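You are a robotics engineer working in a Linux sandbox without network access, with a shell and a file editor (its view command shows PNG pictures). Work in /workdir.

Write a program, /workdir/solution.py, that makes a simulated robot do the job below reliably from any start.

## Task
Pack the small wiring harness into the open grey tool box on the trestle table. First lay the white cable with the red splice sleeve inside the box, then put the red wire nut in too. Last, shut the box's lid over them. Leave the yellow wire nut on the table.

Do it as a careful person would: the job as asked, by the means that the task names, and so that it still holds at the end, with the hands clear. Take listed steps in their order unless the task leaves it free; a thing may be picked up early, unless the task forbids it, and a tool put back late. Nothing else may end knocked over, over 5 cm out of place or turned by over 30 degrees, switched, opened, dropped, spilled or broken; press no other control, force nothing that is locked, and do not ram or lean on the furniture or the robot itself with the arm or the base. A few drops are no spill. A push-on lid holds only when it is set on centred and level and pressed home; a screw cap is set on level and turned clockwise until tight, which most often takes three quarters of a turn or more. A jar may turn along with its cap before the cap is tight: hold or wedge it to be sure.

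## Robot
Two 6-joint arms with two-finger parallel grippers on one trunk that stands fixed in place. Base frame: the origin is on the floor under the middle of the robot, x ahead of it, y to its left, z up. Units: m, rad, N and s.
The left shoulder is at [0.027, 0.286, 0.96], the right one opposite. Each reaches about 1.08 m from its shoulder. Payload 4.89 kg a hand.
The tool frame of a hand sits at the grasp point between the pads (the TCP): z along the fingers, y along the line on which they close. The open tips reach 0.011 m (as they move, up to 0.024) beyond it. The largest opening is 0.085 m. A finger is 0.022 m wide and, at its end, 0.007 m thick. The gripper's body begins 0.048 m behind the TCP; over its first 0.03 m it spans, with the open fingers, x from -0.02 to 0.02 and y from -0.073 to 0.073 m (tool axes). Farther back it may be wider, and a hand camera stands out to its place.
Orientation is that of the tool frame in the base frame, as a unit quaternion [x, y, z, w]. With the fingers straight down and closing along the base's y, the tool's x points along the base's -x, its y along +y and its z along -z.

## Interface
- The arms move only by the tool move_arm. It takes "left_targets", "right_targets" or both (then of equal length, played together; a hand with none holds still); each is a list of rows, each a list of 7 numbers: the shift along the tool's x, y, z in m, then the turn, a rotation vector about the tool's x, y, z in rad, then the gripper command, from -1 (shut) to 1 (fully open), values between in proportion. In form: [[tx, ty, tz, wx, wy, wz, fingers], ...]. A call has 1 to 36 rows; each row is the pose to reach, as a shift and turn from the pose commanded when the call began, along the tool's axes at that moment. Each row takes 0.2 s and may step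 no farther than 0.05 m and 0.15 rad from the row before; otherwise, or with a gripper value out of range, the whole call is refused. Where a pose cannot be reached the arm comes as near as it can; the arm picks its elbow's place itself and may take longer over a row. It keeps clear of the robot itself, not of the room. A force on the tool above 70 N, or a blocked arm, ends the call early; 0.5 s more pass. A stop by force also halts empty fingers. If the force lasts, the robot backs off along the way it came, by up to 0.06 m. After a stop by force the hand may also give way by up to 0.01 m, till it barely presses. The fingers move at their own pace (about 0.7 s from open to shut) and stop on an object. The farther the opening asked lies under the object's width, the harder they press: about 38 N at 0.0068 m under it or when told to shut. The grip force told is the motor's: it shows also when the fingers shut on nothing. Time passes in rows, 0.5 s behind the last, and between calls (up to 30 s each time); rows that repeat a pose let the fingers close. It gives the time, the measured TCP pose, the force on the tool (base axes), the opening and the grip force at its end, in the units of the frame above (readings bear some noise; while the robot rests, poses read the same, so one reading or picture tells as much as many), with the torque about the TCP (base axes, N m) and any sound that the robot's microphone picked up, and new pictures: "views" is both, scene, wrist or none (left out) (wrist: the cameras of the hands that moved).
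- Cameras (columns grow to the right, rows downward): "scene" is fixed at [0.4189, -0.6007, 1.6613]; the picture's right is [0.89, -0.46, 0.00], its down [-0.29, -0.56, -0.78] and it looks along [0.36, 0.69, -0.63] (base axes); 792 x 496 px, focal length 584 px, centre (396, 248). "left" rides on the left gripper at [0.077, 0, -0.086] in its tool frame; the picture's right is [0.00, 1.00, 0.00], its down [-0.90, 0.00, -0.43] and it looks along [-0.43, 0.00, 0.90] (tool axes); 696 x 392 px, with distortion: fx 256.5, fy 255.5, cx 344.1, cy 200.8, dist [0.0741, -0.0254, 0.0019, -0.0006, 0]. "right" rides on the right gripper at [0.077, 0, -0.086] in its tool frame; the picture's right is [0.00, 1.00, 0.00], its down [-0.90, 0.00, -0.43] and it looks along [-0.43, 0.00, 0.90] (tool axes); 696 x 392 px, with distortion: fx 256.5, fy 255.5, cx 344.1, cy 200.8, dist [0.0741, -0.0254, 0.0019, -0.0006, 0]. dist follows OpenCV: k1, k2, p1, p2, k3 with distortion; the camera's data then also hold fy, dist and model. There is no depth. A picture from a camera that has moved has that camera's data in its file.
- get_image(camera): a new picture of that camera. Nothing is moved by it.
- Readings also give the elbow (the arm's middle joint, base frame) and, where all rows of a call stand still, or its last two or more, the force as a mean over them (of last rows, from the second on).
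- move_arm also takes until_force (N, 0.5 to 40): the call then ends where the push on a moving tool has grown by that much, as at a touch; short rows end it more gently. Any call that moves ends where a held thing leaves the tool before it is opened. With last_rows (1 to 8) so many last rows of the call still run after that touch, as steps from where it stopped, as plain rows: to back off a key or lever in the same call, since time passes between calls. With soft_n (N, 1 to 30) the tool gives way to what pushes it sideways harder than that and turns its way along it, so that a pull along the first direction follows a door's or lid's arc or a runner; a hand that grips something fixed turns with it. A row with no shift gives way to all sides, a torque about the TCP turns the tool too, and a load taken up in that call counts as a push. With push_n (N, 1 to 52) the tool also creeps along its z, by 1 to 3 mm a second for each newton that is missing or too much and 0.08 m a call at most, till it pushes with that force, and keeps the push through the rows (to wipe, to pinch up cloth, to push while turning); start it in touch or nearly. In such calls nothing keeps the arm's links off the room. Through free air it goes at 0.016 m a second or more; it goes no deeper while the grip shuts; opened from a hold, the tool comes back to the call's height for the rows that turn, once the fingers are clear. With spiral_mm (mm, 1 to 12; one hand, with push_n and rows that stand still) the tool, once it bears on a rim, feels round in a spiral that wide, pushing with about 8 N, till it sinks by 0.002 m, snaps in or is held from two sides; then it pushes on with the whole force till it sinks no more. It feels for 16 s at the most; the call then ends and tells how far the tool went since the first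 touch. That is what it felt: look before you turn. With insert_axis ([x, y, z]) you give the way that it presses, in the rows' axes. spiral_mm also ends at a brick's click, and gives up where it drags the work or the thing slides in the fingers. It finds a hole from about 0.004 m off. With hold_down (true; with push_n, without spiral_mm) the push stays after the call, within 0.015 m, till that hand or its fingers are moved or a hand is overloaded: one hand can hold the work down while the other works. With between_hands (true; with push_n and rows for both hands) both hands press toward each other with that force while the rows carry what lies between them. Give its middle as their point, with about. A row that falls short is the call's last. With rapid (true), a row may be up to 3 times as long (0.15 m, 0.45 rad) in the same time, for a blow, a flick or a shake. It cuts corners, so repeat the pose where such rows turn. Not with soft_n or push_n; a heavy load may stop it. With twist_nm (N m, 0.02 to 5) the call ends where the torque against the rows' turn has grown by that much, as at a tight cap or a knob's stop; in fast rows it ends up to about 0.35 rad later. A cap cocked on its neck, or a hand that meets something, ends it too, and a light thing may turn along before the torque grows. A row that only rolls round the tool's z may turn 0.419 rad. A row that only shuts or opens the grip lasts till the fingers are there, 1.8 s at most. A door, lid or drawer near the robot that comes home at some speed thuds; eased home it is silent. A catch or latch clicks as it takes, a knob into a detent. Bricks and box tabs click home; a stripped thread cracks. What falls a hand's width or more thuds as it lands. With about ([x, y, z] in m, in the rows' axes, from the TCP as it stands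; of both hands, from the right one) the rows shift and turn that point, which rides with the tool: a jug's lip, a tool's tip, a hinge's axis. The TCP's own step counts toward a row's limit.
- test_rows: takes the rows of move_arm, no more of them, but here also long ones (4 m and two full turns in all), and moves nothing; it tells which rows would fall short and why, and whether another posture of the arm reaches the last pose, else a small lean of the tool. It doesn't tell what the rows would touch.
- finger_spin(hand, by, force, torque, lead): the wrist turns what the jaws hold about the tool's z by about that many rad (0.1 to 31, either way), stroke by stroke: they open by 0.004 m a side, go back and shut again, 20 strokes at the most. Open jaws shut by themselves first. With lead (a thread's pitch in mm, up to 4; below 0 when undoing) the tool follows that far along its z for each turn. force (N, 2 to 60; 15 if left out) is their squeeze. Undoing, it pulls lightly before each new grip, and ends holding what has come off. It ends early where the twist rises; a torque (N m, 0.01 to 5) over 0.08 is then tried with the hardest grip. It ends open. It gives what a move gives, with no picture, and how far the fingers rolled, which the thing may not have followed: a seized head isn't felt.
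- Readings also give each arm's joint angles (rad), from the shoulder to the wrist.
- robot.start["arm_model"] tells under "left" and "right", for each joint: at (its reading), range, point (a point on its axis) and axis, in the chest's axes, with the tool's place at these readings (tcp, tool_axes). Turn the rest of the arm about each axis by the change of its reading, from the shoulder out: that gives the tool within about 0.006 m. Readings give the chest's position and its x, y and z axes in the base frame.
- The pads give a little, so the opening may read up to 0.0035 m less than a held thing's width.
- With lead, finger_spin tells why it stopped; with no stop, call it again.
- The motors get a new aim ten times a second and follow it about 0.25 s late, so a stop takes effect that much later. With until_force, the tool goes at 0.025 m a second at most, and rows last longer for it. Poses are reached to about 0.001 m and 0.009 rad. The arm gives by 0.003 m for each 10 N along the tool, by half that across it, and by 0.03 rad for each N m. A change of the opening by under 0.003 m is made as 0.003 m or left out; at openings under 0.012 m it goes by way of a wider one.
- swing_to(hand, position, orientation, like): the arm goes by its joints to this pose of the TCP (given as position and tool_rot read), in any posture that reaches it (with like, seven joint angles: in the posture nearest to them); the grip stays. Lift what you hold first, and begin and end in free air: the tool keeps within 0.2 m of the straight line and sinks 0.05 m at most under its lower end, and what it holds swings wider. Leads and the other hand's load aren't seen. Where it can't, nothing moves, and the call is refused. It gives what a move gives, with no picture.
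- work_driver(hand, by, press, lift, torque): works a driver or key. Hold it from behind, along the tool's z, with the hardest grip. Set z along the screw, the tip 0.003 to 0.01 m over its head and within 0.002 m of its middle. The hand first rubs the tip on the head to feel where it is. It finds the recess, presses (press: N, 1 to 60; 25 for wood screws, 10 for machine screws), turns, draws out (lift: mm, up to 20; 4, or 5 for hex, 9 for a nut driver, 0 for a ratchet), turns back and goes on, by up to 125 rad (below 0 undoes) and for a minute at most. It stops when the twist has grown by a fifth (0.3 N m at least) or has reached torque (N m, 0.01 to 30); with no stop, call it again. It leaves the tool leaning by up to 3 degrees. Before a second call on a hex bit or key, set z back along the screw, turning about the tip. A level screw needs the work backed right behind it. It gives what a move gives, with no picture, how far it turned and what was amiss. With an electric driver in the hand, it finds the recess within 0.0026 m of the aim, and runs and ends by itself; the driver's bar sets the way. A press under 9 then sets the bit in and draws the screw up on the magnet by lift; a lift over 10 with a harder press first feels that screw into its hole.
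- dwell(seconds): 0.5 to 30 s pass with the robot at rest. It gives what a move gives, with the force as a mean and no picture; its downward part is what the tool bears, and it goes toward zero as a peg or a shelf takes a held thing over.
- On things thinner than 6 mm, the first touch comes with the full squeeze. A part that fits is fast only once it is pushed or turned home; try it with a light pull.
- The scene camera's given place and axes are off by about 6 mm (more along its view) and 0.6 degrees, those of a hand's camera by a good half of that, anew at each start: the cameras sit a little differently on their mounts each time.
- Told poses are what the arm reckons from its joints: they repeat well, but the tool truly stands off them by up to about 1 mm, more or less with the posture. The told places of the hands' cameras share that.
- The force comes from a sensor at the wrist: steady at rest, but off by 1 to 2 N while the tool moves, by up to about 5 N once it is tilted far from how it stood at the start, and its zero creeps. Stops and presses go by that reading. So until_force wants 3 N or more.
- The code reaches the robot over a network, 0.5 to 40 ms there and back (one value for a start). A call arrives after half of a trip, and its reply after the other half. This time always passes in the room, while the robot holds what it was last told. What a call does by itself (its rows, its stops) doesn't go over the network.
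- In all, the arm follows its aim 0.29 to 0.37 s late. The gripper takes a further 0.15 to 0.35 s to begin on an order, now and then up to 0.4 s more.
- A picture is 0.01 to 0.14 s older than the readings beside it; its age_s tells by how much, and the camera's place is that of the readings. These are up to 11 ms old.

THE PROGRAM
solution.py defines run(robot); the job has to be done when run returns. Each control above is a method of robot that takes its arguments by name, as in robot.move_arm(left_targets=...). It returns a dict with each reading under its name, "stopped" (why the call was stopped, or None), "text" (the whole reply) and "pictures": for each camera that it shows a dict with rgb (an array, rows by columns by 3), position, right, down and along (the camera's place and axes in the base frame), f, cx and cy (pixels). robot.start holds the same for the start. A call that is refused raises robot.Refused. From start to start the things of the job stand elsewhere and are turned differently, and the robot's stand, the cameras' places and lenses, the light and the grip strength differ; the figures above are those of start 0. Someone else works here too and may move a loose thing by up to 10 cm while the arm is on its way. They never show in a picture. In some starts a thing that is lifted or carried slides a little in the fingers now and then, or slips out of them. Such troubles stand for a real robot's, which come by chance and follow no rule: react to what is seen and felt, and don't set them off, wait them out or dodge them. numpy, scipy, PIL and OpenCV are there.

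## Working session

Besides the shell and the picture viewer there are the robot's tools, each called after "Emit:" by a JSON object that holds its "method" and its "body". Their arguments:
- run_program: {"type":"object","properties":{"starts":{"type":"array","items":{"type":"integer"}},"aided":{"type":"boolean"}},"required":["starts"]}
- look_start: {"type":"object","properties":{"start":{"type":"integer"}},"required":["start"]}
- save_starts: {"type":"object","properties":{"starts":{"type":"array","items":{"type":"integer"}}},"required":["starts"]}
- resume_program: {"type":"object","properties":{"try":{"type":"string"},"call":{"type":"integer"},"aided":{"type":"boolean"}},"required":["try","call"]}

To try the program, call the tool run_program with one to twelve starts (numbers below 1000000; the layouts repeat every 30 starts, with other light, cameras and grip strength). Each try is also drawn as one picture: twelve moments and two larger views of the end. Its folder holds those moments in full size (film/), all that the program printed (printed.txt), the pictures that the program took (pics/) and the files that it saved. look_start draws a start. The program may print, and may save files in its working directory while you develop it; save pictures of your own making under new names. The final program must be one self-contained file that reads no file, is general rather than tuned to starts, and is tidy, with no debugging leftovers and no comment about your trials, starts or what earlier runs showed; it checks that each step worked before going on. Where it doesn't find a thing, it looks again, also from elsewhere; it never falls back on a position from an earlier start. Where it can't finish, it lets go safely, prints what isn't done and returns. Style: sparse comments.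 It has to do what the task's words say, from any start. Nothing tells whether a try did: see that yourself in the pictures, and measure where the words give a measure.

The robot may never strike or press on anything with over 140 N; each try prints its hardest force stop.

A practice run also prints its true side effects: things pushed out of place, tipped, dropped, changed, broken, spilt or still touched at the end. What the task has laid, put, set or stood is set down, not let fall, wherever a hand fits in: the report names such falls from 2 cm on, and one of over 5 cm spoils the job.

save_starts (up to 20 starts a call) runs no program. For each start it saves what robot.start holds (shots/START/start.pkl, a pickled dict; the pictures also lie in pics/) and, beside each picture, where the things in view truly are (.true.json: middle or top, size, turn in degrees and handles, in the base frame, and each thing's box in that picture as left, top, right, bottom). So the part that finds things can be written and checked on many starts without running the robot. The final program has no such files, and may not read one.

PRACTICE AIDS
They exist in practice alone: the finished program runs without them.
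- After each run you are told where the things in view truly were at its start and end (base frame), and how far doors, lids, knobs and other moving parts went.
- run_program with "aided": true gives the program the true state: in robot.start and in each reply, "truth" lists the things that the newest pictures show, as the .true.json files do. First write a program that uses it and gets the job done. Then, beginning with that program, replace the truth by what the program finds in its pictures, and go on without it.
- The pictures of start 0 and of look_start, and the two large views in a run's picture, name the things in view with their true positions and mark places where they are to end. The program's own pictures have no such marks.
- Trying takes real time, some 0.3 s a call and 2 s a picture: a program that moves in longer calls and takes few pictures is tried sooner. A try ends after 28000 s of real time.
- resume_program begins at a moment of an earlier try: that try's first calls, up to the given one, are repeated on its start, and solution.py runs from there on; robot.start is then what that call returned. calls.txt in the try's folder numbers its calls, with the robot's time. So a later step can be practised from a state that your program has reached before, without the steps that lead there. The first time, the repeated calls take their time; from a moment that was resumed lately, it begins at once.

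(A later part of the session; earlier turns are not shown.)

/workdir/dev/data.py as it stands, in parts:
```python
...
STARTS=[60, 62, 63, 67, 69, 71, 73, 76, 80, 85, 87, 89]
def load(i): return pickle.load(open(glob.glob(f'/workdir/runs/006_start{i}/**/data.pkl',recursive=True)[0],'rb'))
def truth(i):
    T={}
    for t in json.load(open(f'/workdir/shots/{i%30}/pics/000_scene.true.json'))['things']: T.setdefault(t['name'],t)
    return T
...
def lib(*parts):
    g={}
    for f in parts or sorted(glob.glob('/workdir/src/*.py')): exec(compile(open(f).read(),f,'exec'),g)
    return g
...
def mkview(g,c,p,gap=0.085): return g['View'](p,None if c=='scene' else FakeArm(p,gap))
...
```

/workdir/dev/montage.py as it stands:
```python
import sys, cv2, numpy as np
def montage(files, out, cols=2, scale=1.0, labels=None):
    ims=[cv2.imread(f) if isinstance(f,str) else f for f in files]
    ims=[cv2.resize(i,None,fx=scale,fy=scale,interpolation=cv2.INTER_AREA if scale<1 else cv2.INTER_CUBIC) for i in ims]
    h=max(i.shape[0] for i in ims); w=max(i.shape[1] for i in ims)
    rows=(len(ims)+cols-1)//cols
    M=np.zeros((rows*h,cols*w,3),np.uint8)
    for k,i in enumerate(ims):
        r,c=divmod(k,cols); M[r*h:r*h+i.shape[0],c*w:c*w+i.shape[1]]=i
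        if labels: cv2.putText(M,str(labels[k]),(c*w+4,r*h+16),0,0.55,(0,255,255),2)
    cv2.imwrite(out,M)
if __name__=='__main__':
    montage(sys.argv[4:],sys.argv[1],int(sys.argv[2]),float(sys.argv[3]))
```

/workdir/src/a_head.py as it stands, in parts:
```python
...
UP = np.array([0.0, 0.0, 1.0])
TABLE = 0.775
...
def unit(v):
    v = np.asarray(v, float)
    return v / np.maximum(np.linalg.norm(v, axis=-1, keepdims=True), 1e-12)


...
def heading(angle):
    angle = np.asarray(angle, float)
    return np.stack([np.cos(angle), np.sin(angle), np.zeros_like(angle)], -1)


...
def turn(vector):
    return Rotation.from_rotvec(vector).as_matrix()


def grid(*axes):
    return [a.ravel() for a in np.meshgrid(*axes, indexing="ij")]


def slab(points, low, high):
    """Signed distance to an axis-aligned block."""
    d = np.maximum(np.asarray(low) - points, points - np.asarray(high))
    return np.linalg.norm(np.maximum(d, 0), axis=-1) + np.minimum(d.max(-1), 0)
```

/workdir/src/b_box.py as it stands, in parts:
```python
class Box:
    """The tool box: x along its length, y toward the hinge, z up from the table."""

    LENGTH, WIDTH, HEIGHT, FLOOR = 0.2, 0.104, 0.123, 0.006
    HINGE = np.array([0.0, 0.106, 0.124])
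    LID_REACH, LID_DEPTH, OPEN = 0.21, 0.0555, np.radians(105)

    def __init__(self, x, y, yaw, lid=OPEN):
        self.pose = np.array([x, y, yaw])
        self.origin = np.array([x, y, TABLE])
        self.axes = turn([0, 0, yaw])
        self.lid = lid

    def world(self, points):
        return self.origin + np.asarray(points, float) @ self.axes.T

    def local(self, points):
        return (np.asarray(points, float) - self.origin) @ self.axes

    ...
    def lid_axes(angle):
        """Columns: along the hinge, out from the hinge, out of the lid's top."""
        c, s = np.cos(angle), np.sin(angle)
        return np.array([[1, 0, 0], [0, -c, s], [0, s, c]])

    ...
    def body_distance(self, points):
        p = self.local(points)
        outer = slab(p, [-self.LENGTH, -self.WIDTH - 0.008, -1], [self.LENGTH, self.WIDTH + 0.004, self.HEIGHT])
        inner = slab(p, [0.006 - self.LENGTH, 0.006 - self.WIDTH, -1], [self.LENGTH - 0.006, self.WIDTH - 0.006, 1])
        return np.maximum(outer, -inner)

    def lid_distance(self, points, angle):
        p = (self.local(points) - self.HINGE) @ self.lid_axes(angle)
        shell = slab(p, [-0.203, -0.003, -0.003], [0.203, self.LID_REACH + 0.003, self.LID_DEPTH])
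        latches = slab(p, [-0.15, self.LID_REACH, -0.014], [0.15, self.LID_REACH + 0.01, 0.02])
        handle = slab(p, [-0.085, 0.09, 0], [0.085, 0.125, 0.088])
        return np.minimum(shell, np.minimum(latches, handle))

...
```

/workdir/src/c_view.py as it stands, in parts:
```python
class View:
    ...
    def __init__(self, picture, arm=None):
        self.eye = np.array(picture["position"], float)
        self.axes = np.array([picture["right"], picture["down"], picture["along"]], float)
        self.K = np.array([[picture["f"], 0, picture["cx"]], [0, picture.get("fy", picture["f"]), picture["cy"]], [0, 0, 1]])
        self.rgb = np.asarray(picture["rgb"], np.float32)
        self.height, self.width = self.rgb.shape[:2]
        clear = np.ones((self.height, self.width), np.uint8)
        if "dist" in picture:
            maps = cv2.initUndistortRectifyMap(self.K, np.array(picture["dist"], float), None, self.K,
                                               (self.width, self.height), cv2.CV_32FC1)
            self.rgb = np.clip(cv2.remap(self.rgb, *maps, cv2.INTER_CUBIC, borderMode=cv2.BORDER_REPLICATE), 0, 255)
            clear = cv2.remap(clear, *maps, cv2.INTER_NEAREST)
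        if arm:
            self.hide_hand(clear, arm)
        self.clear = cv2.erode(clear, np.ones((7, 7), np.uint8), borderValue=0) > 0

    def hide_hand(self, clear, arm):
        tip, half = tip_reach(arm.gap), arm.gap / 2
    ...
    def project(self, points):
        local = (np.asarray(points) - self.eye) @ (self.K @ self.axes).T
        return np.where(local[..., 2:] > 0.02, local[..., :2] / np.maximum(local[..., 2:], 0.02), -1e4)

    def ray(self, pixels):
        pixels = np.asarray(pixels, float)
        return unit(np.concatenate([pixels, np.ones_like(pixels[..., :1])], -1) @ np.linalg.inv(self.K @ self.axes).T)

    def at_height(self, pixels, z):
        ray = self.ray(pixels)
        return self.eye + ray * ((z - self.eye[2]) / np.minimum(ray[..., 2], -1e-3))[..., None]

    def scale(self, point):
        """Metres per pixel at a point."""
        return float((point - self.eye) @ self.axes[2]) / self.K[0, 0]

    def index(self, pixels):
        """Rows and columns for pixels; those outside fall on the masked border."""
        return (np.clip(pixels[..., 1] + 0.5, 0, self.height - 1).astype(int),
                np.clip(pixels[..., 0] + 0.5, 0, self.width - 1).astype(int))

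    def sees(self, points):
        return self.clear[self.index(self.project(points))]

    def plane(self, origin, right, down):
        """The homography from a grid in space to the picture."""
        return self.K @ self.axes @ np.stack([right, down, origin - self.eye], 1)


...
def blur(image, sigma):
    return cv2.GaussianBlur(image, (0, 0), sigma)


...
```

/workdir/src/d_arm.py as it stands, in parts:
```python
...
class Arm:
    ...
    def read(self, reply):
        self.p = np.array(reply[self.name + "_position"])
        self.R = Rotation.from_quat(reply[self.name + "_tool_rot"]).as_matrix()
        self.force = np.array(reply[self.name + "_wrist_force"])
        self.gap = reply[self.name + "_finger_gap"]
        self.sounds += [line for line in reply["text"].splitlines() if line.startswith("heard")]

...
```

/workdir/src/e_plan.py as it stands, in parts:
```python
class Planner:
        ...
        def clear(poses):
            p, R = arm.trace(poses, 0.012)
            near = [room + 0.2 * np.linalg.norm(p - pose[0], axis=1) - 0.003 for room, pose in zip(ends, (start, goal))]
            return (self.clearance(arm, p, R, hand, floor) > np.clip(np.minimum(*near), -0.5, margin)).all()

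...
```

View /workdir/view/a.png

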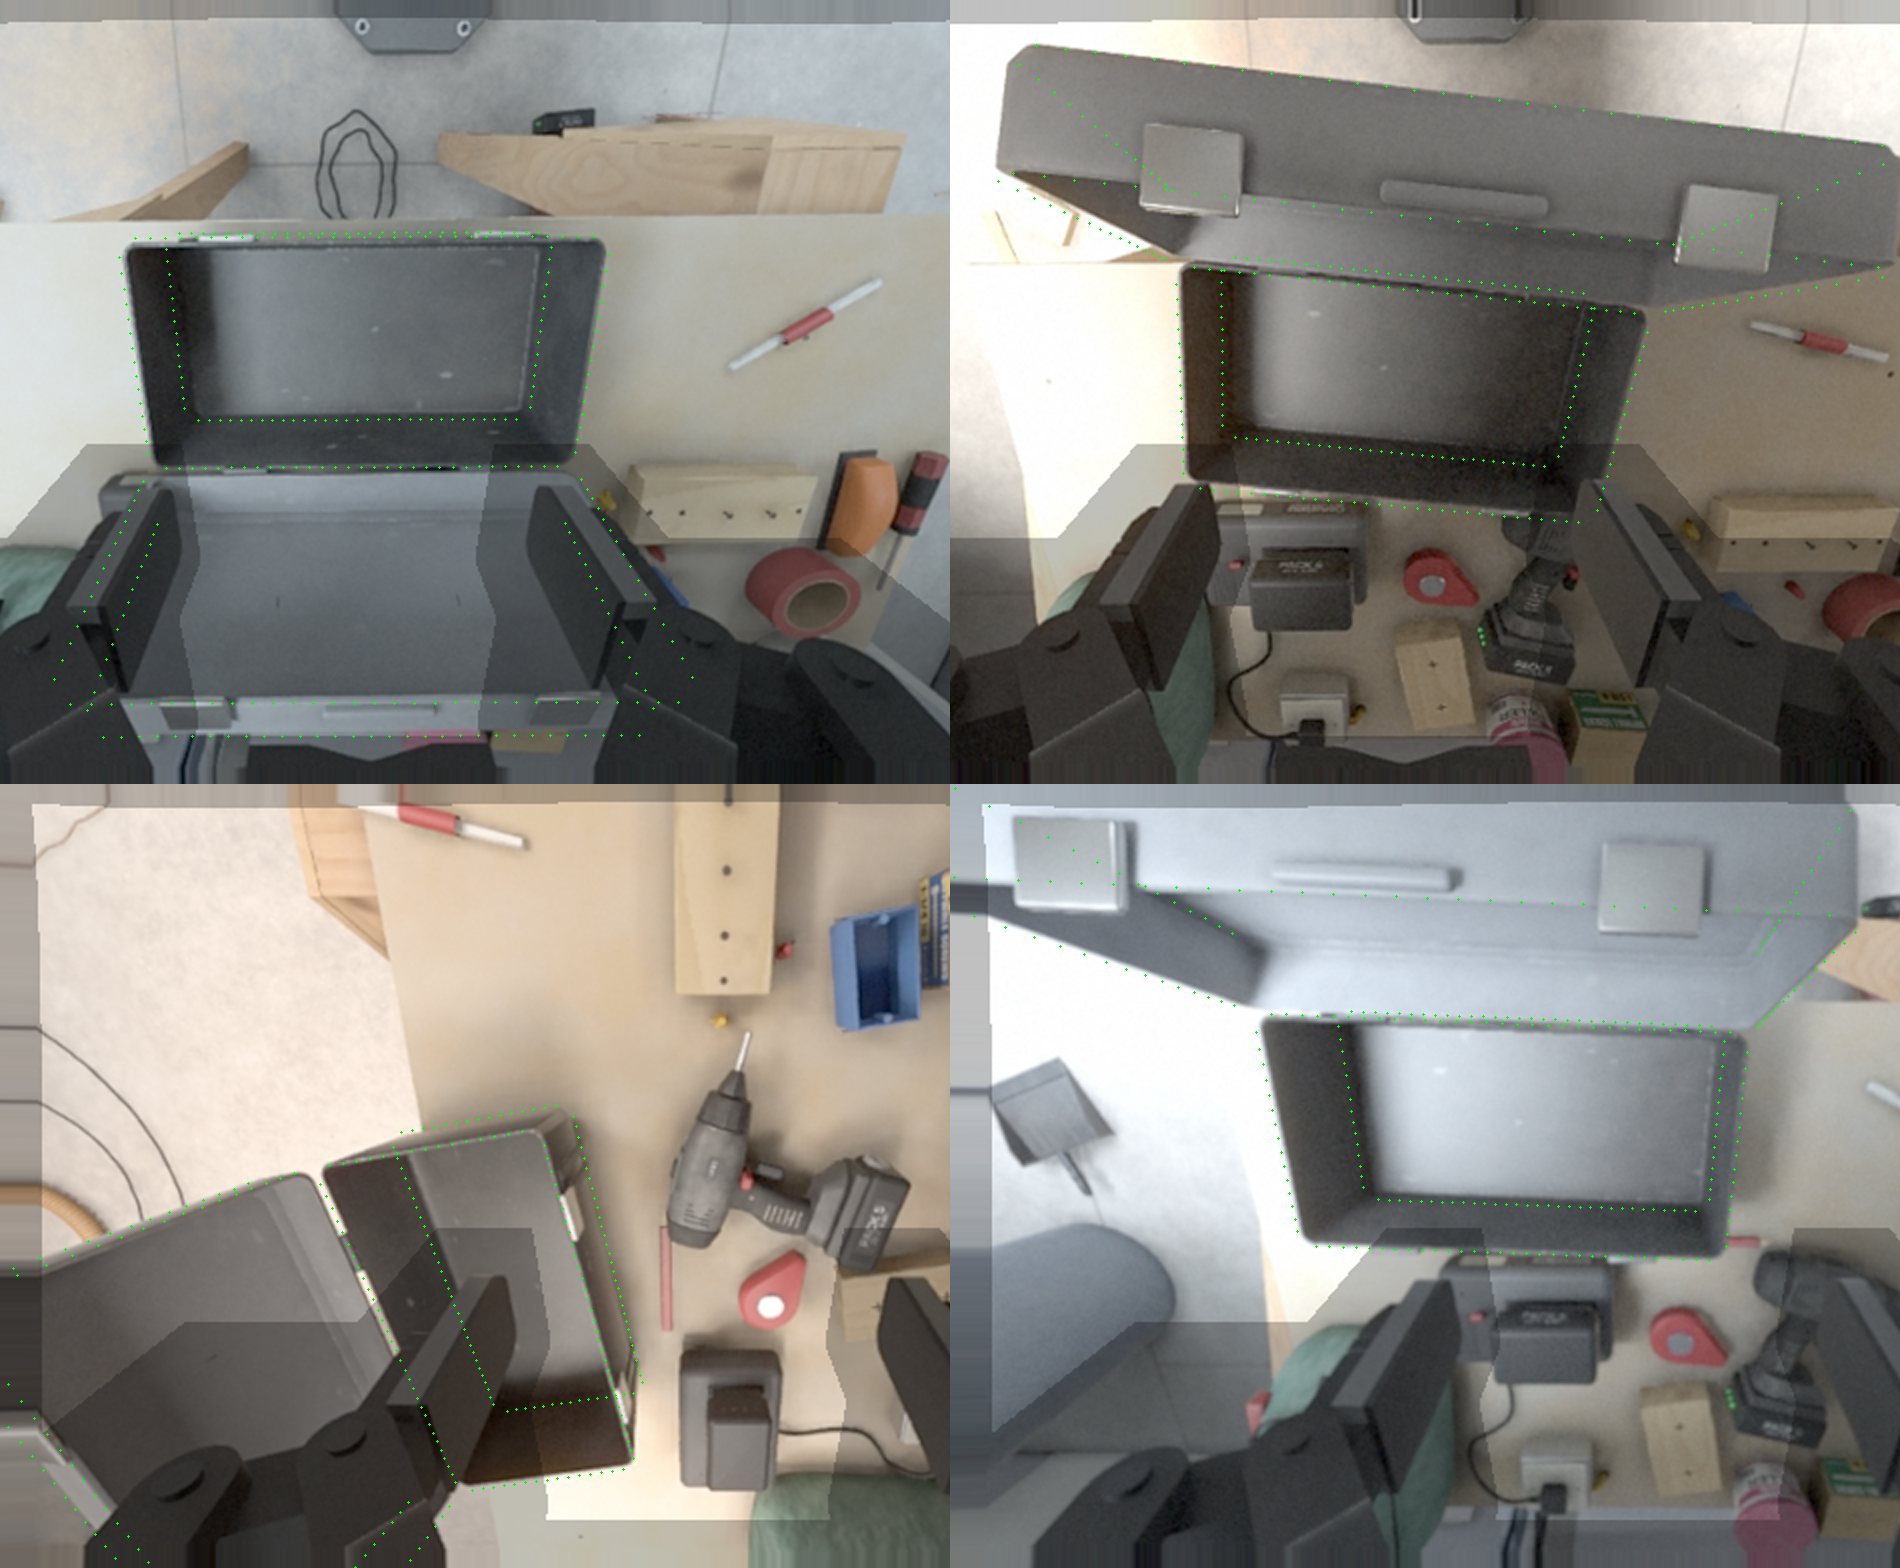

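```bash
cd /workdir; cat > src/f_findbox.py <<'E'
def box_outline(lid, spacing):
    """Points on the box's edges in its own frame, and the edges' directions there."""
    edges, on_lid = [], []
    for x, y, z in ((Box.LENGTH, Box.WIDTH, Box.HEIGHT), (Box.LENGTH - 0.003, Box.WIDTH - 0.003, 0.002)):
        edges += [((0.015 - x, s * y, z), (x - 0.015, s * y, z)) for s in (-1, 1)]
        edges += [((s * x, 0.015 - y, z), (s * x, y - 0.015, z)) for s in (-1, 1)]
    for x, r, d in ((Box.LENGTH + 0.001, Box.LID_REACH, 0), (Box.LENGTH - 0.003, Box.LID_REACH - 0.003, Box.LID_DEPTH - 0.003)):
        on_lid += [((0.02 - x, r, d), (x - 0.02, r, d))]
        on_lid += [((s * x, 0.02, d), (s * x, r - 0.02, d)) for s in (-1, 1)]
    edges += list(Box.HINGE + np.array(on_lid) @ Box.lid_axes(lid).T)
    points, directions = [], []
    for a, b in np.array(edges):
        count = int(np.linalg.norm(b - a) / spacing) + 1
        points.append(np.linspace(a, b, count))
        directions.append(np.tile(unit(b - a), (count, 1)))
    return np.concatenate(points), np.concatenate(directions)


def edge_support(view, points, directions, sigma):
    """From 0 to 1: how well the picture shows an edge along each direction at each point."""
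    pixels = view.project(points)
    along = unit(view.project(points + 0.002 * directions) - pixels)
    maps = pixels.reshape(-1, pixels.shape[-2], 2).astype(np.float32)
    xx, xy, yy = np.moveaxis(cv2.remap(view.edges(sigma), maps, None, cv2.INTER_LINEAR).reshape(*pixels.shape[:-1], 3), -1, 0)
    c, s = along[..., 0], along[..., 1]
    lengthwise = np.sqrt(np.maximum(c * c * xx + 2 * c * s * xy + s * s * yy, 0))
    strength = np.maximum(np.sqrt(np.maximum(xx + yy - lengthwise ** 2, 0)) - 2 * lengthwise, 0)
    return strength / (strength + 0.04)


def box_score(views, box, poses, sigma):
    """Mean support for the box's visible edges at each of several poses near its own."""
    points, directions = box_outline(box.lid, 0.01)
    turns = np.swapaxes(turn(np.outer(poses[:, 2], UP)), 1, 2)
    origins = np.column_stack([poses[:, :2], np.full(len(poses), TABLE)])[:, None]
    total, count = np.zeros(len(poses)), 20
    for view in views:
        seen = view.sees(box.world(points)) & ~box.hides(box.world(points), view.eye)
        if seen.any():
            total += edge_support(view, origins + points[seen] @ turns, directions[seen] @ turns, sigma).sum(1)
            count += seen.sum()
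    return total / count


def fit_box(views, box):
    """Move the box's outline onto the edges in the pictures; returns it with its score."""
    steps = np.column_stack(grid(*[(0, -1, 1)] * 3)) * [1, 1, 5]
    for size, sigma in ((0.008, 3.0), (0.004, 2.0), (0.002, 1.0), (0.0007, 1.0)):
        for _ in range(6):
            poses = box.pose + size * steps
            scores = box_score(views, box, poses, sigma)
            box = Box(*poses[scores.argmax()], box.lid)
            if scores.argmax() == 0:
                break
    return box, float(scores.max())


def search_box(views, lid=Box.OPEN, cell=0.01):
    """Try the outline of the rim and the lid all over the table, then fit the best places."""
    xs, ys, pad = np.arange(0, 1.6, cell), np.arange(-1.1, 1.1, cell), 32
    points, directions = box_outline(lid, 0.02)
    points, directions = points[points[:, 2] > 0.05], directions[points[:, 2] > 0.05]
    levels = np.round(points[:, 2] / 0.005).astype(int)
    level_edge = np.abs(directions[:, 2]) < 0.1
    fine = np.stack(np.meshgrid(*[np.arange(2 * len(a)) * cell / 2 + a[0] - cell / 4 for a in (xs, ys)], indexing="ij"), -1)
    maps = {}
    for level, bearing in itertools.product(set(levels[level_edge]), range(18)):
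        places = np.dstack([fine, np.full(fine.shape[:2], TABLE + 0.005 * level)])
        support = 0
        for view in views:
            seen = edge_support(view, places, heading(np.radians(10 * bearing)), 2.0) * view.sees(places)
            support = support + seen.reshape(len(xs), 2, len(ys), 2).max((1, 3))
        maps[level, bearing] = support.astype(np.float32)
    yaws = np.radians(np.arange(0, 360, 3))
    scores = np.zeros((len(yaws), len(xs) - 2 * pad, len(ys) - 2 * pad), np.float32)
    for score, yaw in zip(scores, yaws):
        axes = turn([0, 0, yaw])
        for point, direction, level in zip(points[level_edge] @ axes.T, directions[level_edge] @ axes.T, levels[level_edge]):
            i, j = np.round(point[:2] / cell).astype(int) + pad
            bearing = round(np.degrees(np.arctan2(direction[1], direction[0])) / 10) % 18
            score += maps[level, bearing][i:i + score.shape[0], j:j + score.shape[1]]
    peaks = np.argwhere(scores == ndimage.maximum_filter(scores, 5, mode=("wrap", "nearest", "nearest")))
    peaks = peaks[np.argsort(-scores[tuple(peaks.T)])[:15]]
    fits = [fit_box(views, Box(xs[i + pad], ys[j + pad], yaws[k], lid)) for k, i, j in peaks]
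    return sorted(fits, key=lambda fit: -fit[1])


E
python3 - <<'E'
s=open('src/b_box.py').read()
s=s.replace("0.2, 0.104, 0.123, 0.006","0.2, 0.101, 0.123, 0.006").replace("LID_REACH, LID_DEPTH, OPEN = 0.21,","LID_REACH, LID_DEPTH, OPEN = 0.208,")
s=s.replace("-self.WIDTH - 0.008, -1], [self.LENGTH, self.WIDTH + 0.004","-self.WIDTH - 0.01, -1], [self.LENGTH, self.WIDTH + 0.006")
s=s.replace("inner = slab(p, [0.006 - self.LENGTH, 0.006 - self.WIDTH, -1], [self.LENGTH - 0.006, self.WIDTH - 0.006, 1])","inner = slab(p, [0.007 - self.LENGTH, 0.006 - self.WIDTH, -1], [self.LENGTH - 0.007, self.WIDTH - 0.006, 1])")
s=s.replace("[-0.15, self.LID_REACH, -0.014], [0.15, self.LID_REACH + 0.01, 0.02]","[-0.15, self.LID_REACH, -0.012], [0.15, self.LID_REACH + 0.012, 0.026]")
s=s.rstrip()+'''

    def hides(self, points, eye):
        """Whether the body or the lid, taken as solid, stands between the points and an eye."""
        def crossed(a, b, low, high):
            ends = (np.array([low, high])[:, None] - a) / np.where(np.abs(b - a) < 1e-9, 1e-9, b - a)
            return np.maximum(ends.min(0).max(-1), 0) < np.minimum(ends.max(0).min(-1), 1)

        a, b, axes = self.local(points), self.local(eye), self.lid_axes(self.lid)
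        x, y = self.LENGTH - 0.005, self.WIDTH - 0.005
        return crossed(a, b, [-x, -y, 0], [x, y, self.HEIGHT - 0.002]) | crossed(
            (a - self.HINGE) @ axes, (b - self.HINGE) @ axes, [-x, 0.004, 0.002], [x, self.LID_REACH - 0.005, self.LID_DEPTH - 0.005])


'''
open('src/b_box.py','w').write(s)
s=open('src/c_view.py').read()
s=s.replace("borderValue=0) > 0\n","borderValue=0) > 0\n        self.tensors = {}\n")
s=s.replace("    def plane(self, origin",'''    def edges(self, sigma):
        """Products of the picture's relative gradients (xx, xy, yy) at a scale."""
        if sigma not in self.tensors:
            image = np.log(blur(self.rgb, sigma) + 15)
            dx, dy = (cv2.Sobel(image, cv2.CV_32F, *d, scale=sigma / 8) for d in ((1, 0), (0, 1)))
            self.tensors[sigma] = np.dstack([(dx * dx).mean(-1), (dx * dy).mean(-1), (dy * dy).mean(-1)])
        return self.tensors[sigma]

    def plane(self, origin''')
open('src/c_view.py','w').write(s)
E
cat > dev/t_box.py <<'E'
from data import *
import time
g=lib()
def err(B,b):
    return np.r_[(B.pose[:2]-b['centre'][:2])*1000,(np.degrees(B.pose[2])-b['yaw']+180)%360-180].round(1)
def test(i,V,W,b):
    t0=time.time(); F=g['search_box'](V); B,s=F[0]
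    riv=[f for f in F if np.abs(err(f[0],b)/[30,30,8]).max()>1]
    B2,s2=g['fit_box'](W,B)
    print(i,err(B,b),round(s,2),'rival',round(riv[0][1],2) if riv else None,'wrist',err(B2,b),round(s2,2),round(time.time()-t0,1),flush=True)
for i in STARTS:
    d=load(i); P=[(t,c,p) for t,c,p in d['pics'][:5]]
    V=[mkview(g,c,p) for t,c,p in P]; test(i,V,V[1:],d['truth']['tool box'])
E
python3 dev/t_box.py
```

```text
60 [ 1.7 -3.   0.1] 0.46 rival 0.31 wrist [6.4 1.  1.5] 0.48 5.2
62 [-2.3  0.   0.2] 0.4 rival 0.35 wrist [-3.  0.  0.] 0.46 5.7
63 [ 0.  -6.7  0. ] 0.46 rival 0.28 wrist [ 0.  -0.7  0.2] 0.47 5.6
67 [0.  0.  0.6] 0.58 rival 0.38 wrist [0.  0.7 0.4] 0.6 5.7
69 [ 3.3 -4.1  0.7] 0.47 rival 0.39 wrist [1.3 0.6 0.5] 0.48 5.3
71 [-3.3  1.3  0.4] 0.41 rival 0.3 wrist [-3.3  1.3  0.4] 0.56 5.0
73 [-3.3 -2.6 -0.1] 0.52 rival 0.43 wrist [-2.  -0.7  0.1] 0.48 5.1
76 [1.3 2.7 0.4] 0.49 rival 0.35 wrist [ 1.3  4.7 -0.2] 0.52 4.5
80 [-2.   4.  -0.1] 0.53 rival 0.44 wrist [ 2.   2.7 -0.4] 0.59 4.6
85 [-1.7 -3.   0.3] 0.46 rival 0.35 wrist [-1.  -2.3  0.1] 0.44 4.4
87 [0. 0. 0.] 0.47 rival 0.43 wrist [0. 0. 0.] 0.54 4.5
89 [ 1. -3.  0.] 0.56 rival 0.4 wrist [-0.3 -1.   0. ] 0.59 4.5
```

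```bash
cd /workdir; cat > dev/t_box2.py <<'E'
from data import *
from multiprocessing import Pool
g=lib()
def err(B,b):
    return np.r_[(B.pose[:2]-b['centre'][:2])*1000,(np.degrees(B.pose[2])-b['yaw']+180)%360-180].round(1)
def parts(V,B):
    P,D=g['box_outline'](B.lid,0.01); W=B.world(P); D=D@B.axes.T; lid=P[:,2]>0.126; out=[]
    for m in (~lid,lid):
        e=[]
        for v in V:
            s=m&v.sees(W)&~B.hides(W,v.eye)
            if s.any(): e.append(g['edge_support'](v,W[s],D[s],1.0))
        e=np.concatenate(e) if e else np.zeros(1); out+=[round(float(e.mean()),2),len(e)]
    return out
def job(i):
    if i<40:
        d=pickle.load(open(f'shots/{i}/start.pkl','rb')); V=[mkview(g,c,p) for c,p in d['pictures'].items()]
    else: V=[mkview(g,c,p) for t,c,p in load(i)['pics'][:5]]
    b=truth(i)['tool box']; F=g['search_box'](V)
    good=[f for f in F if np.abs(err(f[0],b)/[30,30,8]).max()<=1]; riv=[f for f in F if np.abs(err(f[0],b)/[30,30,8]).max()>1]
    s=f'{i} '
    for f in good[:1]+riv[:1]: s+=f'| {err(f[0],b)} {f[1]:.2f} {parts(V,f[0])} '
    return s+('' if good and good[0][1]>riv[0][1]+0.04 else ' <<<<')
with Pool(2) as p:
    for s in p.imap(job,list(range(40))+STARTS): print(s,flush=True)
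E
OMP_NUM_THREADS=1 python3 dev/t_box2.py
```

```text
0 | [-3.  -1.   0.5] 0.44 [0.53, 275, 0.35, 164] | [   0.4   -2.3 -179.3] 0.30 [0.48, 261, 0.05, 172] 
1 | [ 2.  -1.4  0.9] 0.47 [0.48, 414, 0.5, 164] | [   9.3   -0.7 -179.8] 0.27 [0.47, 211, 0.15, 298] 
2 | [-2.3  2.  -0.6] 0.58 [0.61, 272, 0.59, 248] | [ -1.7  -2.  178.7] 0.39 [0.52, 299, 0.11, 109] 
3 | [-4.   4.  -0.4] 0.48 [0.5, 360, 0.47, 151] | [  -4.7 -102.7   -0.3] 0.36 [0.42, 284, 0.28, 102] 
4 | [ 4.7  0.6 -0.4] 0.51 [0.55, 403, 0.48, 155] | [  7.3  -6.  179.4] 0.36 [0.65, 282, 0.07, 245] 
5 | [-7.  -1.   0.7] 0.42 [0.38, 411, 0.57, 169] | [-48.3  -5.    1.8] 0.27 [0.26, 426, 0.33, 173] 
6 | [9.3 4.7 0.4] 0.46 [0.49, 406, 0.44, 147] | [ 14.    4.7 179.2] 0.34 [0.62, 221, 0.15, 296] 
7 | [20.  17.3 -0.9] 0.37 [0.34, 405, 0.47, 157] | [ -0.7  17.3 179.1] 0.24 [0.4, 257, 0.11, 275] 
8 | [ 1.3 -5.7  1. ] 0.51 [0.49, 251, 0.57, 256] | [   0.    -7.  -179.1] 0.30 [0.41, 316, 0.12, 156] 
9 | [0.  3.3 0.5] 0.42 [0.49, 277, 0.39, 272] | [   0.     6.7 -179.1] 0.33 [0.46, 316, 0.08, 135] 
10 | [-8.   7.3 -0.4] 0.46 [0.48, 405, 0.46, 157] | [ -6.    8.  179.1] 0.29 [0.48, 225, 0.16, 292] 
11 | [-8.7  0.   0.4] 0.57 [0.61, 389, 0.55, 161] | [ -8.7 120.   -0.2] 0.31 [0.35, 378, 0.26, 154] 
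12 | [-12.   17.3   1.5] 0.39 [0.44, 409, 0.31, 167] | [-56.   16.7   0. ] 0.25 [0.27, 429, 0.25, 172] 
13 | [-6.   9.3  0.1] 0.46 [0.57, 256, 0.4, 321] | [-12.  -99.3   0.8] 0.32 [0.49, 188, 0.23, 274] 
14 | [-17.    8.6  -0.2] 0.37 [0.43, 257, 0.33, 287] | [-56.3  18.   -0.1] 0.26 [0.21, 240, 0.31, 307] 
15 | [-0.7 -4.7  0. ] 0.58 [0.63, 347, 0.54, 142] | [ -0.7 -92.    0.3] 0.37 [0.46, 322, 0.23, 143] 
16 | [-1.3  0.   0.8] 0.49 [0.54, 417, 0.45, 159] | [ -1.3   4.  178.3] 0.31 [0.47, 230, 0.2, 291] 
17 | [ -5.7 -17.    0.2] 0.57 [0.7, 200, 0.52, 262] | [  -5.   -16.3 -179.2] 0.42 [0.57, 345, 0.08, 129] 
18 | [-0.7 -6.7  1.1] 0.39 [0.52, 360, 0.11, 152] | [  -1.3   -5.3 -179.6] 0.27 [0.51, 294, 0.02, 253] 
19 | [-0.7  1.   0.4] 0.42 [0.49, 244, 0.38, 299] | [  -1.3    3.  -179.8] 0.32 [0.4, 383, 0.15, 148] 
20 | [-10.    5.3  -0.6] 0.48 [0.45, 269, 0.57, 182] | [  8.   -2.7 179.9] 0.34 [0.55, 155, 0.09, 105] 
21 | [ 1.  11.3  1.2] 0.51 [0.57, 326, 0.47, 179] | [ -0.3  14.  179.1] 0.31 [0.49, 309, 0.05, 183] 
22 | [-4.   2.7  0.6] 0.57 [0.62, 410, 0.51, 165] | [  -2.  -156.     1.3] 0.34 [0.42, 377, 0.17, 136] 
23 | [-0.7 -2.7  0. ] 0.59 [0.64, 356, 0.57, 147] | [  1.4  -3.3 179.3] 0.35 [0.68, 253, 0.01, 220] 
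24 | [19.  -1.3  0.8] 0.45 [0.46, 367, 0.5, 151] | [26.3 74.  -0.1] 0.31 [0.34, 365, 0.28, 147] 
25 | [ 1.7 14.3  0.6] 0.48 [0.52, 306, 0.45, 264] | [  -1.    15.  -179.1] 0.34 [0.46, 335, 0.13, 151] 
26 | [-22.   10.    0.3] 0.37 [0.36, 365, 0.45, 153] | [-13.3 -85.3  -0.9] 0.27 [0.3, 341, 0.26, 140] 
27 | [ 4.  -4.7 -0.3] 0.46 [0.48, 254, 0.48, 271] | [ -6.7  -4.  179.7] 0.36 [0.43, 348, 0.22, 115] 
28 | [ -4.7 -12.4   0. ] 0.48 [0.62, 254, 0.41, 311] | [  -4.7   -9.  -179.2] 0.38 [0.53, 373, 0.06, 155] 
29 | [ 9.  -4.3  0.1] 0.41 [0.41, 402, 0.45, 157] | [   8.3  -12.4 -179.7] 0.29 [0.53, 301, 0.05, 273] 
30 | [18.3 15.  -0.1] 0.40 [0.44, 258, 0.38, 159] | [ -1.7  13.  179.6] 0.24 [0.35, 257, 0.07, 157] 
31 | [2.7 0.  0.7] 0.58 [0.62, 406, 0.54, 138] | [  10.    -1.3 -179.8] 0.39 [0.62, 221, 0.24, 282] 
32 | [ 5. -8.  0.] 0.54 [0.58, 321, 0.53, 210] | [  7.   -8.  179.8] 0.37 [0.51, 392, 0.03, 141] 
33 | [12.7 23.3 -0.4] 0.41 [0.47, 370, 0.31, 154] | [ 10.7 -34.7   0.2] 0.32 [0.43, 343, 0.09, 137] 
34 | [ 2.7 -2.7  0.6] 0.54 [0.59, 374, 0.49, 148] | [   2.    -4.  -179.9] 0.34 [0.63, 288, 0.03, 243] 
35 | [ -2.3 -13.    0.5] 0.45 [0.49, 364, 0.42, 158] | [   5.7 -104.3    0.5] 0.36 [0.41, 326, 0.28, 138] 
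36 | [-12.7   6.    1.5] 0.41 [0.45, 373, 0.37, 159] | [  -8.7    0.  -179.4] 0.29 [0.5, 221, 0.14, 278] 
37 | [-1.4 -4.7  0.6] 0.56 [0.61, 362, 0.51, 157] | [ 0.  65.3  0. ] 0.36 [0.44, 369, 0.23, 164] 
38 | [4.7 1.7 0.8] 0.47 [0.53, 275, 0.44, 223] | [  0.7   7.  179.4] 0.35 [0.5, 339, 0.05, 153] 
39 | [-1.4  7.3 -0.4] 0.43 [0.49, 298, 0.39, 266] | [  0.    6.  179.1] 0.32 [0.43, 372, 0.08, 154] 
60 | [ 1.7 -3.   0.1] 0.46 [0.49, 453, 0.43, 277] | [ -3.    1.7 179.6] 0.31 [0.46, 523, 0.03, 245] 
62 | [-2.3  0.   0.2] 0.40 [0.45, 469, 0.35, 397] | [ -9.7   1.4 179.8] 0.35 [0.43, 603, 0.04, 152] 
63 | [ 0.  -6.7  0. ] 0.46 [0.48, 635, 0.44, 149] | [  3.3  -8.  178.7] 0.28 [0.47, 426, 0.08, 401] 
67 | [0.  0.  0.6] 0.58 [0.61, 673, 0.56, 195] | [   0.7    0.  -179.4] 0.38 [0.63, 508, 0.08, 399] 
69 | [ 3.3 -4.1  0.7] 0.47 [0.5, 564, 0.45, 445] | [ -0.7  -4.7 179.7] 0.39 [0.49, 626, 0.08, 172] 
71 | [-3.3  1.3  0.4] 0.41 [0.49, 660, 0.21, 196] | [  -2.6    0.7 -179.7] 0.30 [0.5, 549, 0.03, 391] 
73 | [-3.3 -2.6 -0.1] 0.52 [0.59, 558, 0.45, 395] | [  -2.7    0.  -179.9] 0.43 [0.54, 661, 0.06, 169] 
76 | [1.3 2.7 0.4] 0.49 [0.55, 701, 0.36, 238] | [  2.    4.  179.4] 0.35 [0.54, 560, 0.11, 419] 
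80 | [-2.   4.  -0.1] 0.53 [0.57, 562, 0.5, 264] | [  2.    2.7 179.7] 0.44 [0.68, 395, 0.16, 291] 
85 | [-1.7 -3.   0.3] 0.46 [0.53, 448, 0.4, 423] | [  -1.7   -1.6 -179.9] 0.35 [0.43, 640, 0.11, 190] 
87 | [0. 0. 0.] 0.47 [0.54, 475, 0.39, 330] | [  0.7   3.3 179.7] 0.43 [0.55, 530, 0.07, 149]  <<<<
89 | [ 1. -3.  0.] 0.56 [0.59, 697, 0.53, 256] | [  0.4  -3.7 179.7] 0.40 [0.63, 554, 0.13, 415] 
```

```bash
cd /workdir; cat > dev/t_red.py <<'E'
from data import *
g=lib(); ims=[]
def redness(v):
    L=np.log(g['blur'](v.rgb,0.7)+6); r,gg,b=np.moveaxis(L,-1,0)
    return r-gg-0.7*np.abs(gg-b)
for i in STARTS:
    d=load(i); row=[]
    for name in ('wire nut','sleeved cable splice'):
        c=np.array(d['truth'][name]['centre'])
        for t,cam,p in d['pics'][:7]+[x for x in d['pics'] if x[0]=='wire nut'][:1]:
            v=mkview(g,cam,p); R=redness(v); u=v.project(c).round().astype(int)
            if v.sees(c): row.append(round(float(R[max(0,u[1]-6):u[1]+7,max(0,u[0]-6):u[0]+7].max()),2))
        row.append('|')
    print(i,*row,'bg',np.percentile(R,[50,75]).round(2))
    if i in (60,62,71,80):
        for k in (3,11):
            v=mkview(g,*d['pics'][k][1:]); ims.append(cv2.applyColorMap(np.clip((redness(v)+0.3)/1.3*255,0,255).astype(np.uint8),cv2.COLORMAP_JET))
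montage(ims[:6],'view/a.png',2,1.0)
E
python3 dev/t_red.py
```

```text
60 1.08 1.04 1.0 0.93 1.17 1.06 1.0 | 1.05 1.06 1.01 1.06 1.08 | bg [0.01 0.02]
62 1.17 0.83 1.06 1.14 1.07 1.06 | 1.02 0.98 1.07 1.07 0.98 1.01 1.07 | bg [0.   0.02]
63 1.01 0.85 1.03 1.08 1.03 1.04 0.89 | 0.86 0.96 0.94 0.97 0.99 0.85 1.0 0.99 | bg [0.01 0.02]
67 0.97 0.68 0.96 0.92 0.88 | 0.96 0.81 0.86 0.9 0.83 0.97 1.02 0.94 | bg [-0.02 -0.  ]
69 1.23 0.83 0.96 1.05 1.2 1.07 0.92 | 1.04 0.02 0.87 0.95 0.96 1.08 1.1 1.08 | bg [-0.    0.01]
71 1.0 0.77 1.07 0.95 1.11 0.99 | 1.07 1.03 0.99 1.03 1.05 1.12 1.06 0.99 | bg [0.   0.02]
73 0.92 0.96 0.97 0.94 1.11 0.95 | 0.93 0.93 0.92 0.99 0.99 0.92 1.1 | bg [0.01 0.02]
76 1.3 0.91 1.04 1.25 1.14 0.99 | 1.14 0.99 1.0 0.88 1.18 1.01 | bg [-0.01  0.01]
80 1.22 0.66 1.03 1.07 0.9 1.26 -0.01 0.94 | 0.96 0.99 0.95 0.94 1.03 0.95 1.02 | bg [0.02 0.04]
85 1.0 0.67 1.0 1.11 1.01 | 0.99 0.94 0.99 0.97 0.9 -0.47 0.96 | bg [0.02 0.03]
87 0.83 0.85 0.89 1.01 | 0.92 0.84 0.91 0.88 0.91 0.92 0.97 0.88 | bg [-0.03 -0.01]
89 1.2 0.82 1.01 1.07 1.15 1.02 | 1.0 1.03 1.01 1.07 1.0 1.06 | bg [0.02 0.03]
```

View /workdir/view/a.png

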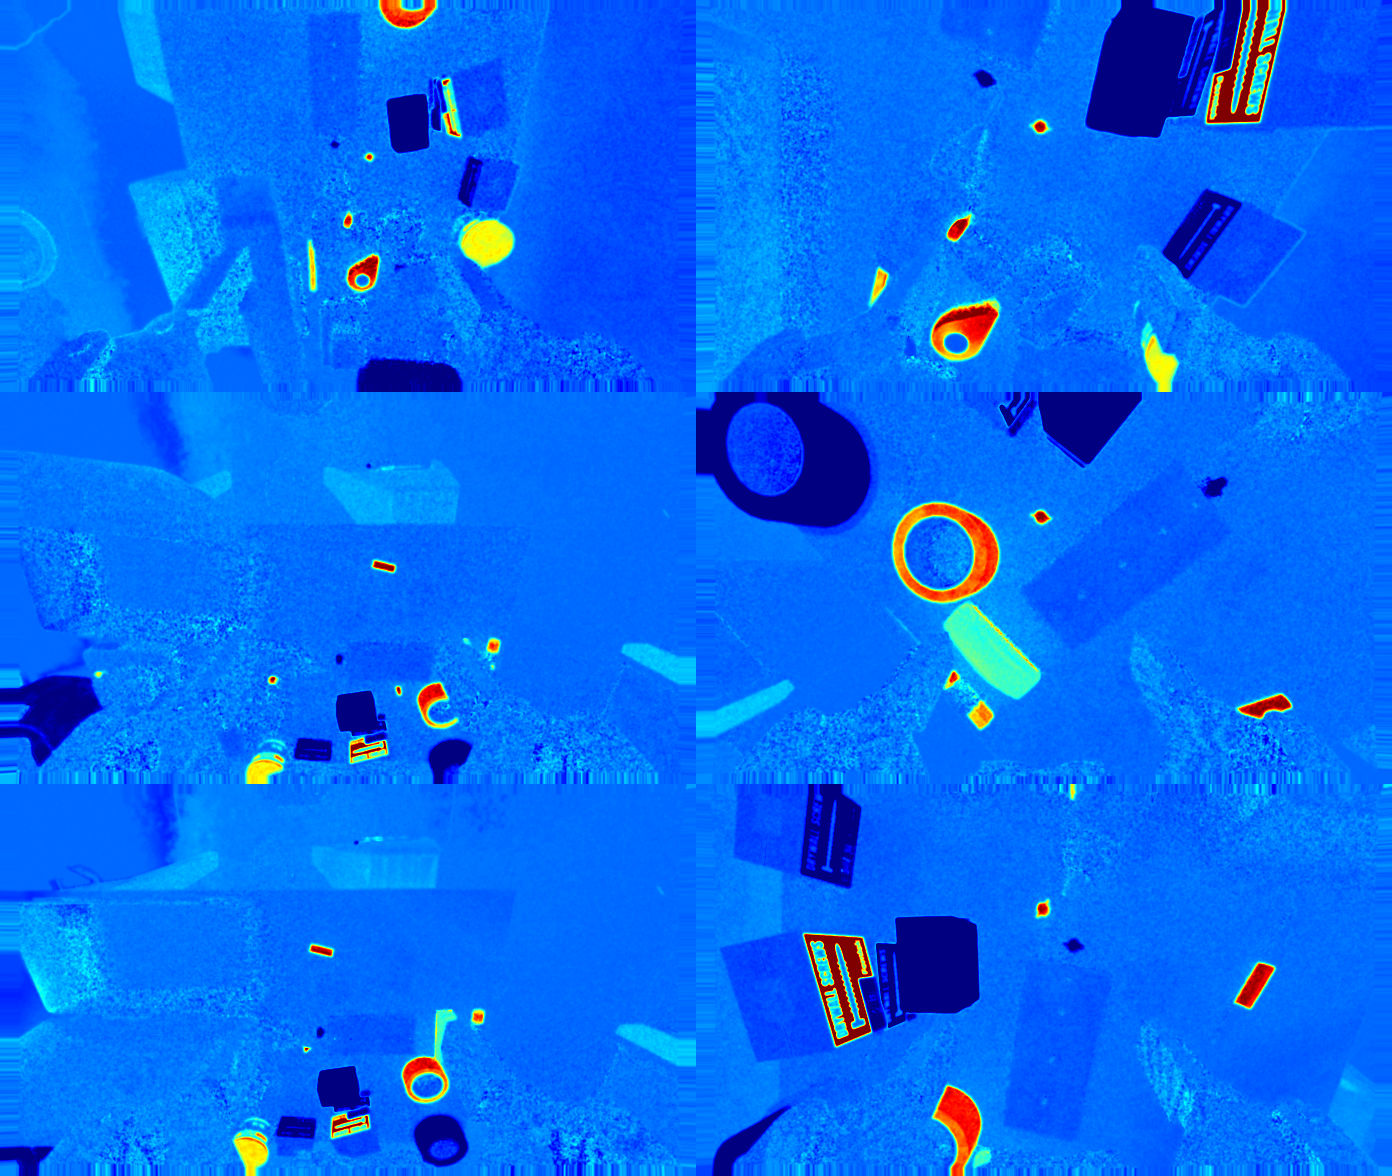

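```bash
cd /workdir; python3 - <<'E'
s=open('src/f_findbox.py').read()
a=s.index("def box_score"); b=s.index("def fit_box")
s=s[:a]+'''def box_score(views, box, poses, sigma):
    """Support for the visible edges of both the body and the lid, at several poses near the box's own."""
    points, directions = box_outline(box.lid, 0.01)
    parts = np.column_stack([points[:, 2] <= Box.HEIGHT, points[:, 2] > Box.HEIGHT])
    turns = np.swapaxes(turn(np.outer(poses[:, 2], UP)), 1, 2)
    origins = np.column_stack([poses[:, :2], np.full(len(poses), TABLE)])[:, None]
    totals, counts = np.full((len(poses), 2), 1.0), 10.0
    for view in views:
        seen = view.sees(box.world(points)) & ~box.hides(box.world(points), view.eye)
        if seen.any():
            totals += edge_support(view, origins + points[seen] @ turns, directions[seen] @ turns, sigma) @ parts[seen]
            counts = counts + parts[seen].sum(0)
    return np.sqrt((totals / counts).prod(1))


'''+s[b:]
open('src/f_findbox.py','w').write(s)
s=open('src/c_view.py').read()
s=s.replace("        self.tensors = {}\n","        self.log = np.log(blur(self.rgb, 0.7) + 6)\n        self.tensors = {}\n")
s=s.replace("    def plane(self, origin",'''    def colours(self, points):
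        return self.log[self.index(self.project(points))]

    def plane(self, origin''')
open('src/c_view.py','w').write(s)
E
cat > src/g_findred.py <<'E'
def redness(log):
    return log[..., 0] - log[..., 1] - 0.7 * np.abs(log[..., 1] - log[..., 2])


def yellowness(log):
    return log[..., 1] - log[..., 2] - 0.45 - np.abs(log[..., 0] - log[..., 1] - 0.25)


class Patch:
    """A connected patch of one colour in a picture."""

    def __init__(self, view, pixels, peak):
        self.view, self.pixels, self.peak = view, pixels, peak
        self.middle = pixels.mean(0)
        self.ray = view.ray(self.middle)
        self.whole = view.clear[view.index(pixels)].all()

    def place(self, z):
        return self.view.at_height(self.middle, z)

    def area(self, z):
        """The area that it turns to the camera if it lies at this height."""
        return len(self.pixels) * self.view.scale(self.place(z)) ** 2 * (self.ray @ self.view.axes[2])

    def shape(self, z):
        """Its long axis, length and width on a level plane."""
        spreads, axes = np.linalg.eigh(np.cov(self.view.at_height(self.pixels, z)[:, :2].T))
        width, length = np.sqrt(12 * np.maximum(spreads, 0))
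        return np.r_[axes[:, 1], 0], length, width

    def surround(self, z):
        """Colours just outside it."""
        reach = max(2.0, 0.004 / self.view.scale(self.place(z)))
        spokes = heading(np.linspace(0, 2 * np.pi, 24, endpoint=False))[:, :2]
        rim = self.pixels[(self.pixels @ spokes.T).argmax(0)]
        return self.view.log[self.view.index(rim + (reach + 1) * spokes)]


def patches(view, measure=redness):
    value = measure(view.log)
    labels, _ = ndimage.label(value > 0.38, np.ones((3, 3)))
    found = []
    for number, window in enumerate(ndimage.find_objects(labels), 1):
        inside = labels[window] == number
        if inside.sum() >= 5 and value[window][inside].max() > 0.52:
            pixels = (np.argwhere(inside) + [window[0].start, window[1].start])[:, ::-1].astype(float)
            patch = Patch(view, pixels, float(value[window][inside].max()))
            if patch.ray[2] < -0.25 and view.clear[view.index(patch.middle)]:
                found.append(patch)
    return found


E
cat > dev/t_feat.py <<'E'
from data import *
g=lib(); T=0.775
def feats(p):
    z=T+0.01; ax,l,w=p.shape(z); S=p.surround(z); own=np.median(p.view.log[p.view.index(p.pixels)],0)
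    wood=((S[:,0]-S[:,2]>0.12)&(S[:,1]-own[1]>0.35)&(g['redness'](S)<0.25)).mean()
    c=p.place(z); n=np.cross([0,0,1],ax); t=np.linspace(0.038,0.078,10)[:,None]; W=[]
    for s in (-1,1):
        m=p.view.colours(c+s*t*ax)[:,2]; sd=np.maximum(p.view.colours(c+s*t*ax+0.014*n)[:,2],p.view.colours(c+s*t*ax-0.014*n)[:,2]); W.append(np.median(m-sd))
    return [p.area(z)*1e4,l*1e3,w*1e3,wood,p.peak,min(W),max(W)]
R={}
def add(v,tr,tag,i):
    for p in g['patches'](v):
        if not p.whole: continue
        c=p.place(T+0.01); tol=0.04 if tag=='scene' else 0.02
        k='nut' if np.linalg.norm(c[:2]-tr['wire nut']['centre'][:2])<tol else 'cab' if np.linalg.norm(c[:2]-tr['sleeved cable splice']['centre'][:2])<tol else 'oth'
        R.setdefault((tag,k),[]).append(feats(p)+[i,*c[:2]])
for i in range(40):
    for c,p in pickle.load(open(f'shots/{i}/start.pkl','rb'))['pictures'].items(): add(mkview(g,c,p),truth(i),'scene' if c=='scene' else 'far',i)
for i in STARTS:
    d=load(i)
    for t,c,p in d['pics']: add(mkview(g,c,p),d['truth'],'scene' if c=='scene' else 'far' if t in('start','survey') else 'near',i)
np.set_printoptions(suppress=True,precision=2,linewidth=200)
for k in sorted(R):
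    A=np.array(R[k]); print(k,len(A))
    if k[1]!='oth': print(np.percentile(A[:,:7],[0,5,50,95,100],axis=0))
    elif k[0]=='near':
        B=A[(A[:,0]<6)&(A[:,0]>1)&(A[:,1]<36)]; print(B[np.argsort(-B[:,3])[:12]])
        B=A[(A[:,1]<75)&(A[:,1]>40)&(A[:,2]<25)]; print(B[np.argsort(-B[:,5])[:5]])
E
python3 dev/t_feat.py
```

```text
('far', 'cab') 99
[[ 4.88 37.65 13.88  0.42  0.81 -0.29 -0.02]
 [ 5.51 45.55 15.46  0.62  0.84  0.17  0.3 ]
 [ 7.   48.02 17.58  0.96  0.97  0.35  0.4 ]
 [ 8.17 50.7  22.49  1.    1.09  0.47  0.56]
 [ 8.7  51.73 23.35  1.    1.2   0.51  0.75]]
('far', 'nut') 67
[[ 0.49  8.34  5.81  0.62  0.61 -0.71 -0.16]
 [ 0.85 13.54  7.73  0.71  0.66 -0.4  -0.07]
 [ 2.29 24.15 12.51  1.    0.93 -0.07 -0.02]
 [ 3.18 31.28 16.25  1.    1.08 -0.02  0.02]
 [ 3.35 35.07 17.88  1.    1.17 -0.01  0.07]]
('far', 'oth') 277
('near', 'cab') 83
[[ 5.8  49.09 15.75  0.33  0.87 -0.76  0.28]
 [ 6.45 49.32 16.03  0.54  0.95  0.29  0.35]
 [ 8.18 50.14 16.64  0.88  1.04  0.38  0.42]
 [ 9.04 51.3  18.81  1.    1.1   0.45  0.56]
 [ 9.18 53.29 20.53  1.    1.15  0.48  0.61]]
('near', 'nut') 93
[[ 0.26  8.74  4.23  0.5   0.75 -0.89 -0.16]
 [ 1.   12.83  9.93  0.66  0.9  -0.59 -0.13]
 [ 1.88 16.11 11.8   1.    1.04 -0.07 -0.02]
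 [ 2.93 34.02 13.67  1.    1.19 -0.01  0.03]
 [ 3.19 38.39 15.53  1.    1.32  0.    0.1 ]]
('near', 'oth') 205
[[ 5.91 28.77 24.37  0.67  0.75 -0.1   0.   62.    0.9   0.58]
 [ 5.87 30.89 24.66  0.67  0.86 -0.02 -0.01 63.    0.9   0.48]
 [ 5.6  31.   23.51  0.67  0.73 -0.13 -0.08 62.    0.9   0.58]
 [ 5.7  32.92 23.46  0.67  0.62 -0.16  0.   85.    0.9   0.59]
 [ 5.02 30.91 21.86  0.67  0.59 -0.15 -0.01 87.    0.85  0.58]
 [ 5.76 29.88 23.94  0.62  0.64 -0.14 -0.01 85.    0.9   0.58]
 [ 5.14 27.58 22.33  0.62  0.61 -0.18 -0.01 87.    0.85  0.58]
 [ 5.41 29.87 22.91  0.58  0.64 -0.22 -0.   87.    0.85  0.58]
 [ 5.17 29.68 22.88  0.54  0.91 -0.53 -0.04 85.    0.98  0.58]
 [ 5.09 30.82 22.25  0.54  0.92 -0.12 -0.01 85.    0.98  0.58]
 [ 4.89 31.79 22.13  0.54  0.89 -0.03  0.19 85.    0.98  0.58]
 [ 4.68 30.17 21.49  0.5   0.89 -0.27  0.   67.    0.93  0.54]]
[[ 4.81 50.51 12.07  0.    1.14 -0.17 -0.13 67.    0.92 -0.03]
 [ 4.86 56.37 11.91  0.    1.04 -0.25 -0.07 67.    0.93 -0.04]
 [ 5.02 57.18 12.02  0.    1.13 -0.27 -0.13 67.    0.92 -0.03]
 [ 5.24 66.56 11.75  0.04  1.11 -0.27 -0.14 67.    0.93 -0.04]
 [ 5.42 52.78 13.66  0.71  1.13 -0.33  0.01 80.    0.78  0.28]]
('scene', 'cab') 63
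[[ 1.31 19.76  8.22  0.33  0.61 -0.34 -0.21]
 [ 5.86 45.72 15.4   0.67  0.91  0.05  0.18]
 [ 6.98 48.84 16.77  0.96  1.01  0.37  0.44]
 [ 7.98 52.83 20.78  1.    1.15  0.48  0.59]
 [ 8.38 53.58 25.83  1.    1.21  0.53  0.64]]
('scene', 'nut') 63
[[ 1.05 12.26  9.04  0.62  0.91 -1.35 -0.22]
 [ 1.6  16.37 10.03  0.71  0.94 -0.48 -0.12]
 [ 2.4  25.11 12.6   1.    1.08 -0.09 -0.03]
 [ 3.29 37.48 16.79  1.    1.23 -0.02  0.01]
 [ 3.54 39.68 17.39  1.    1.3  -0.    0.24]]
('scene', 'oth') 586
```

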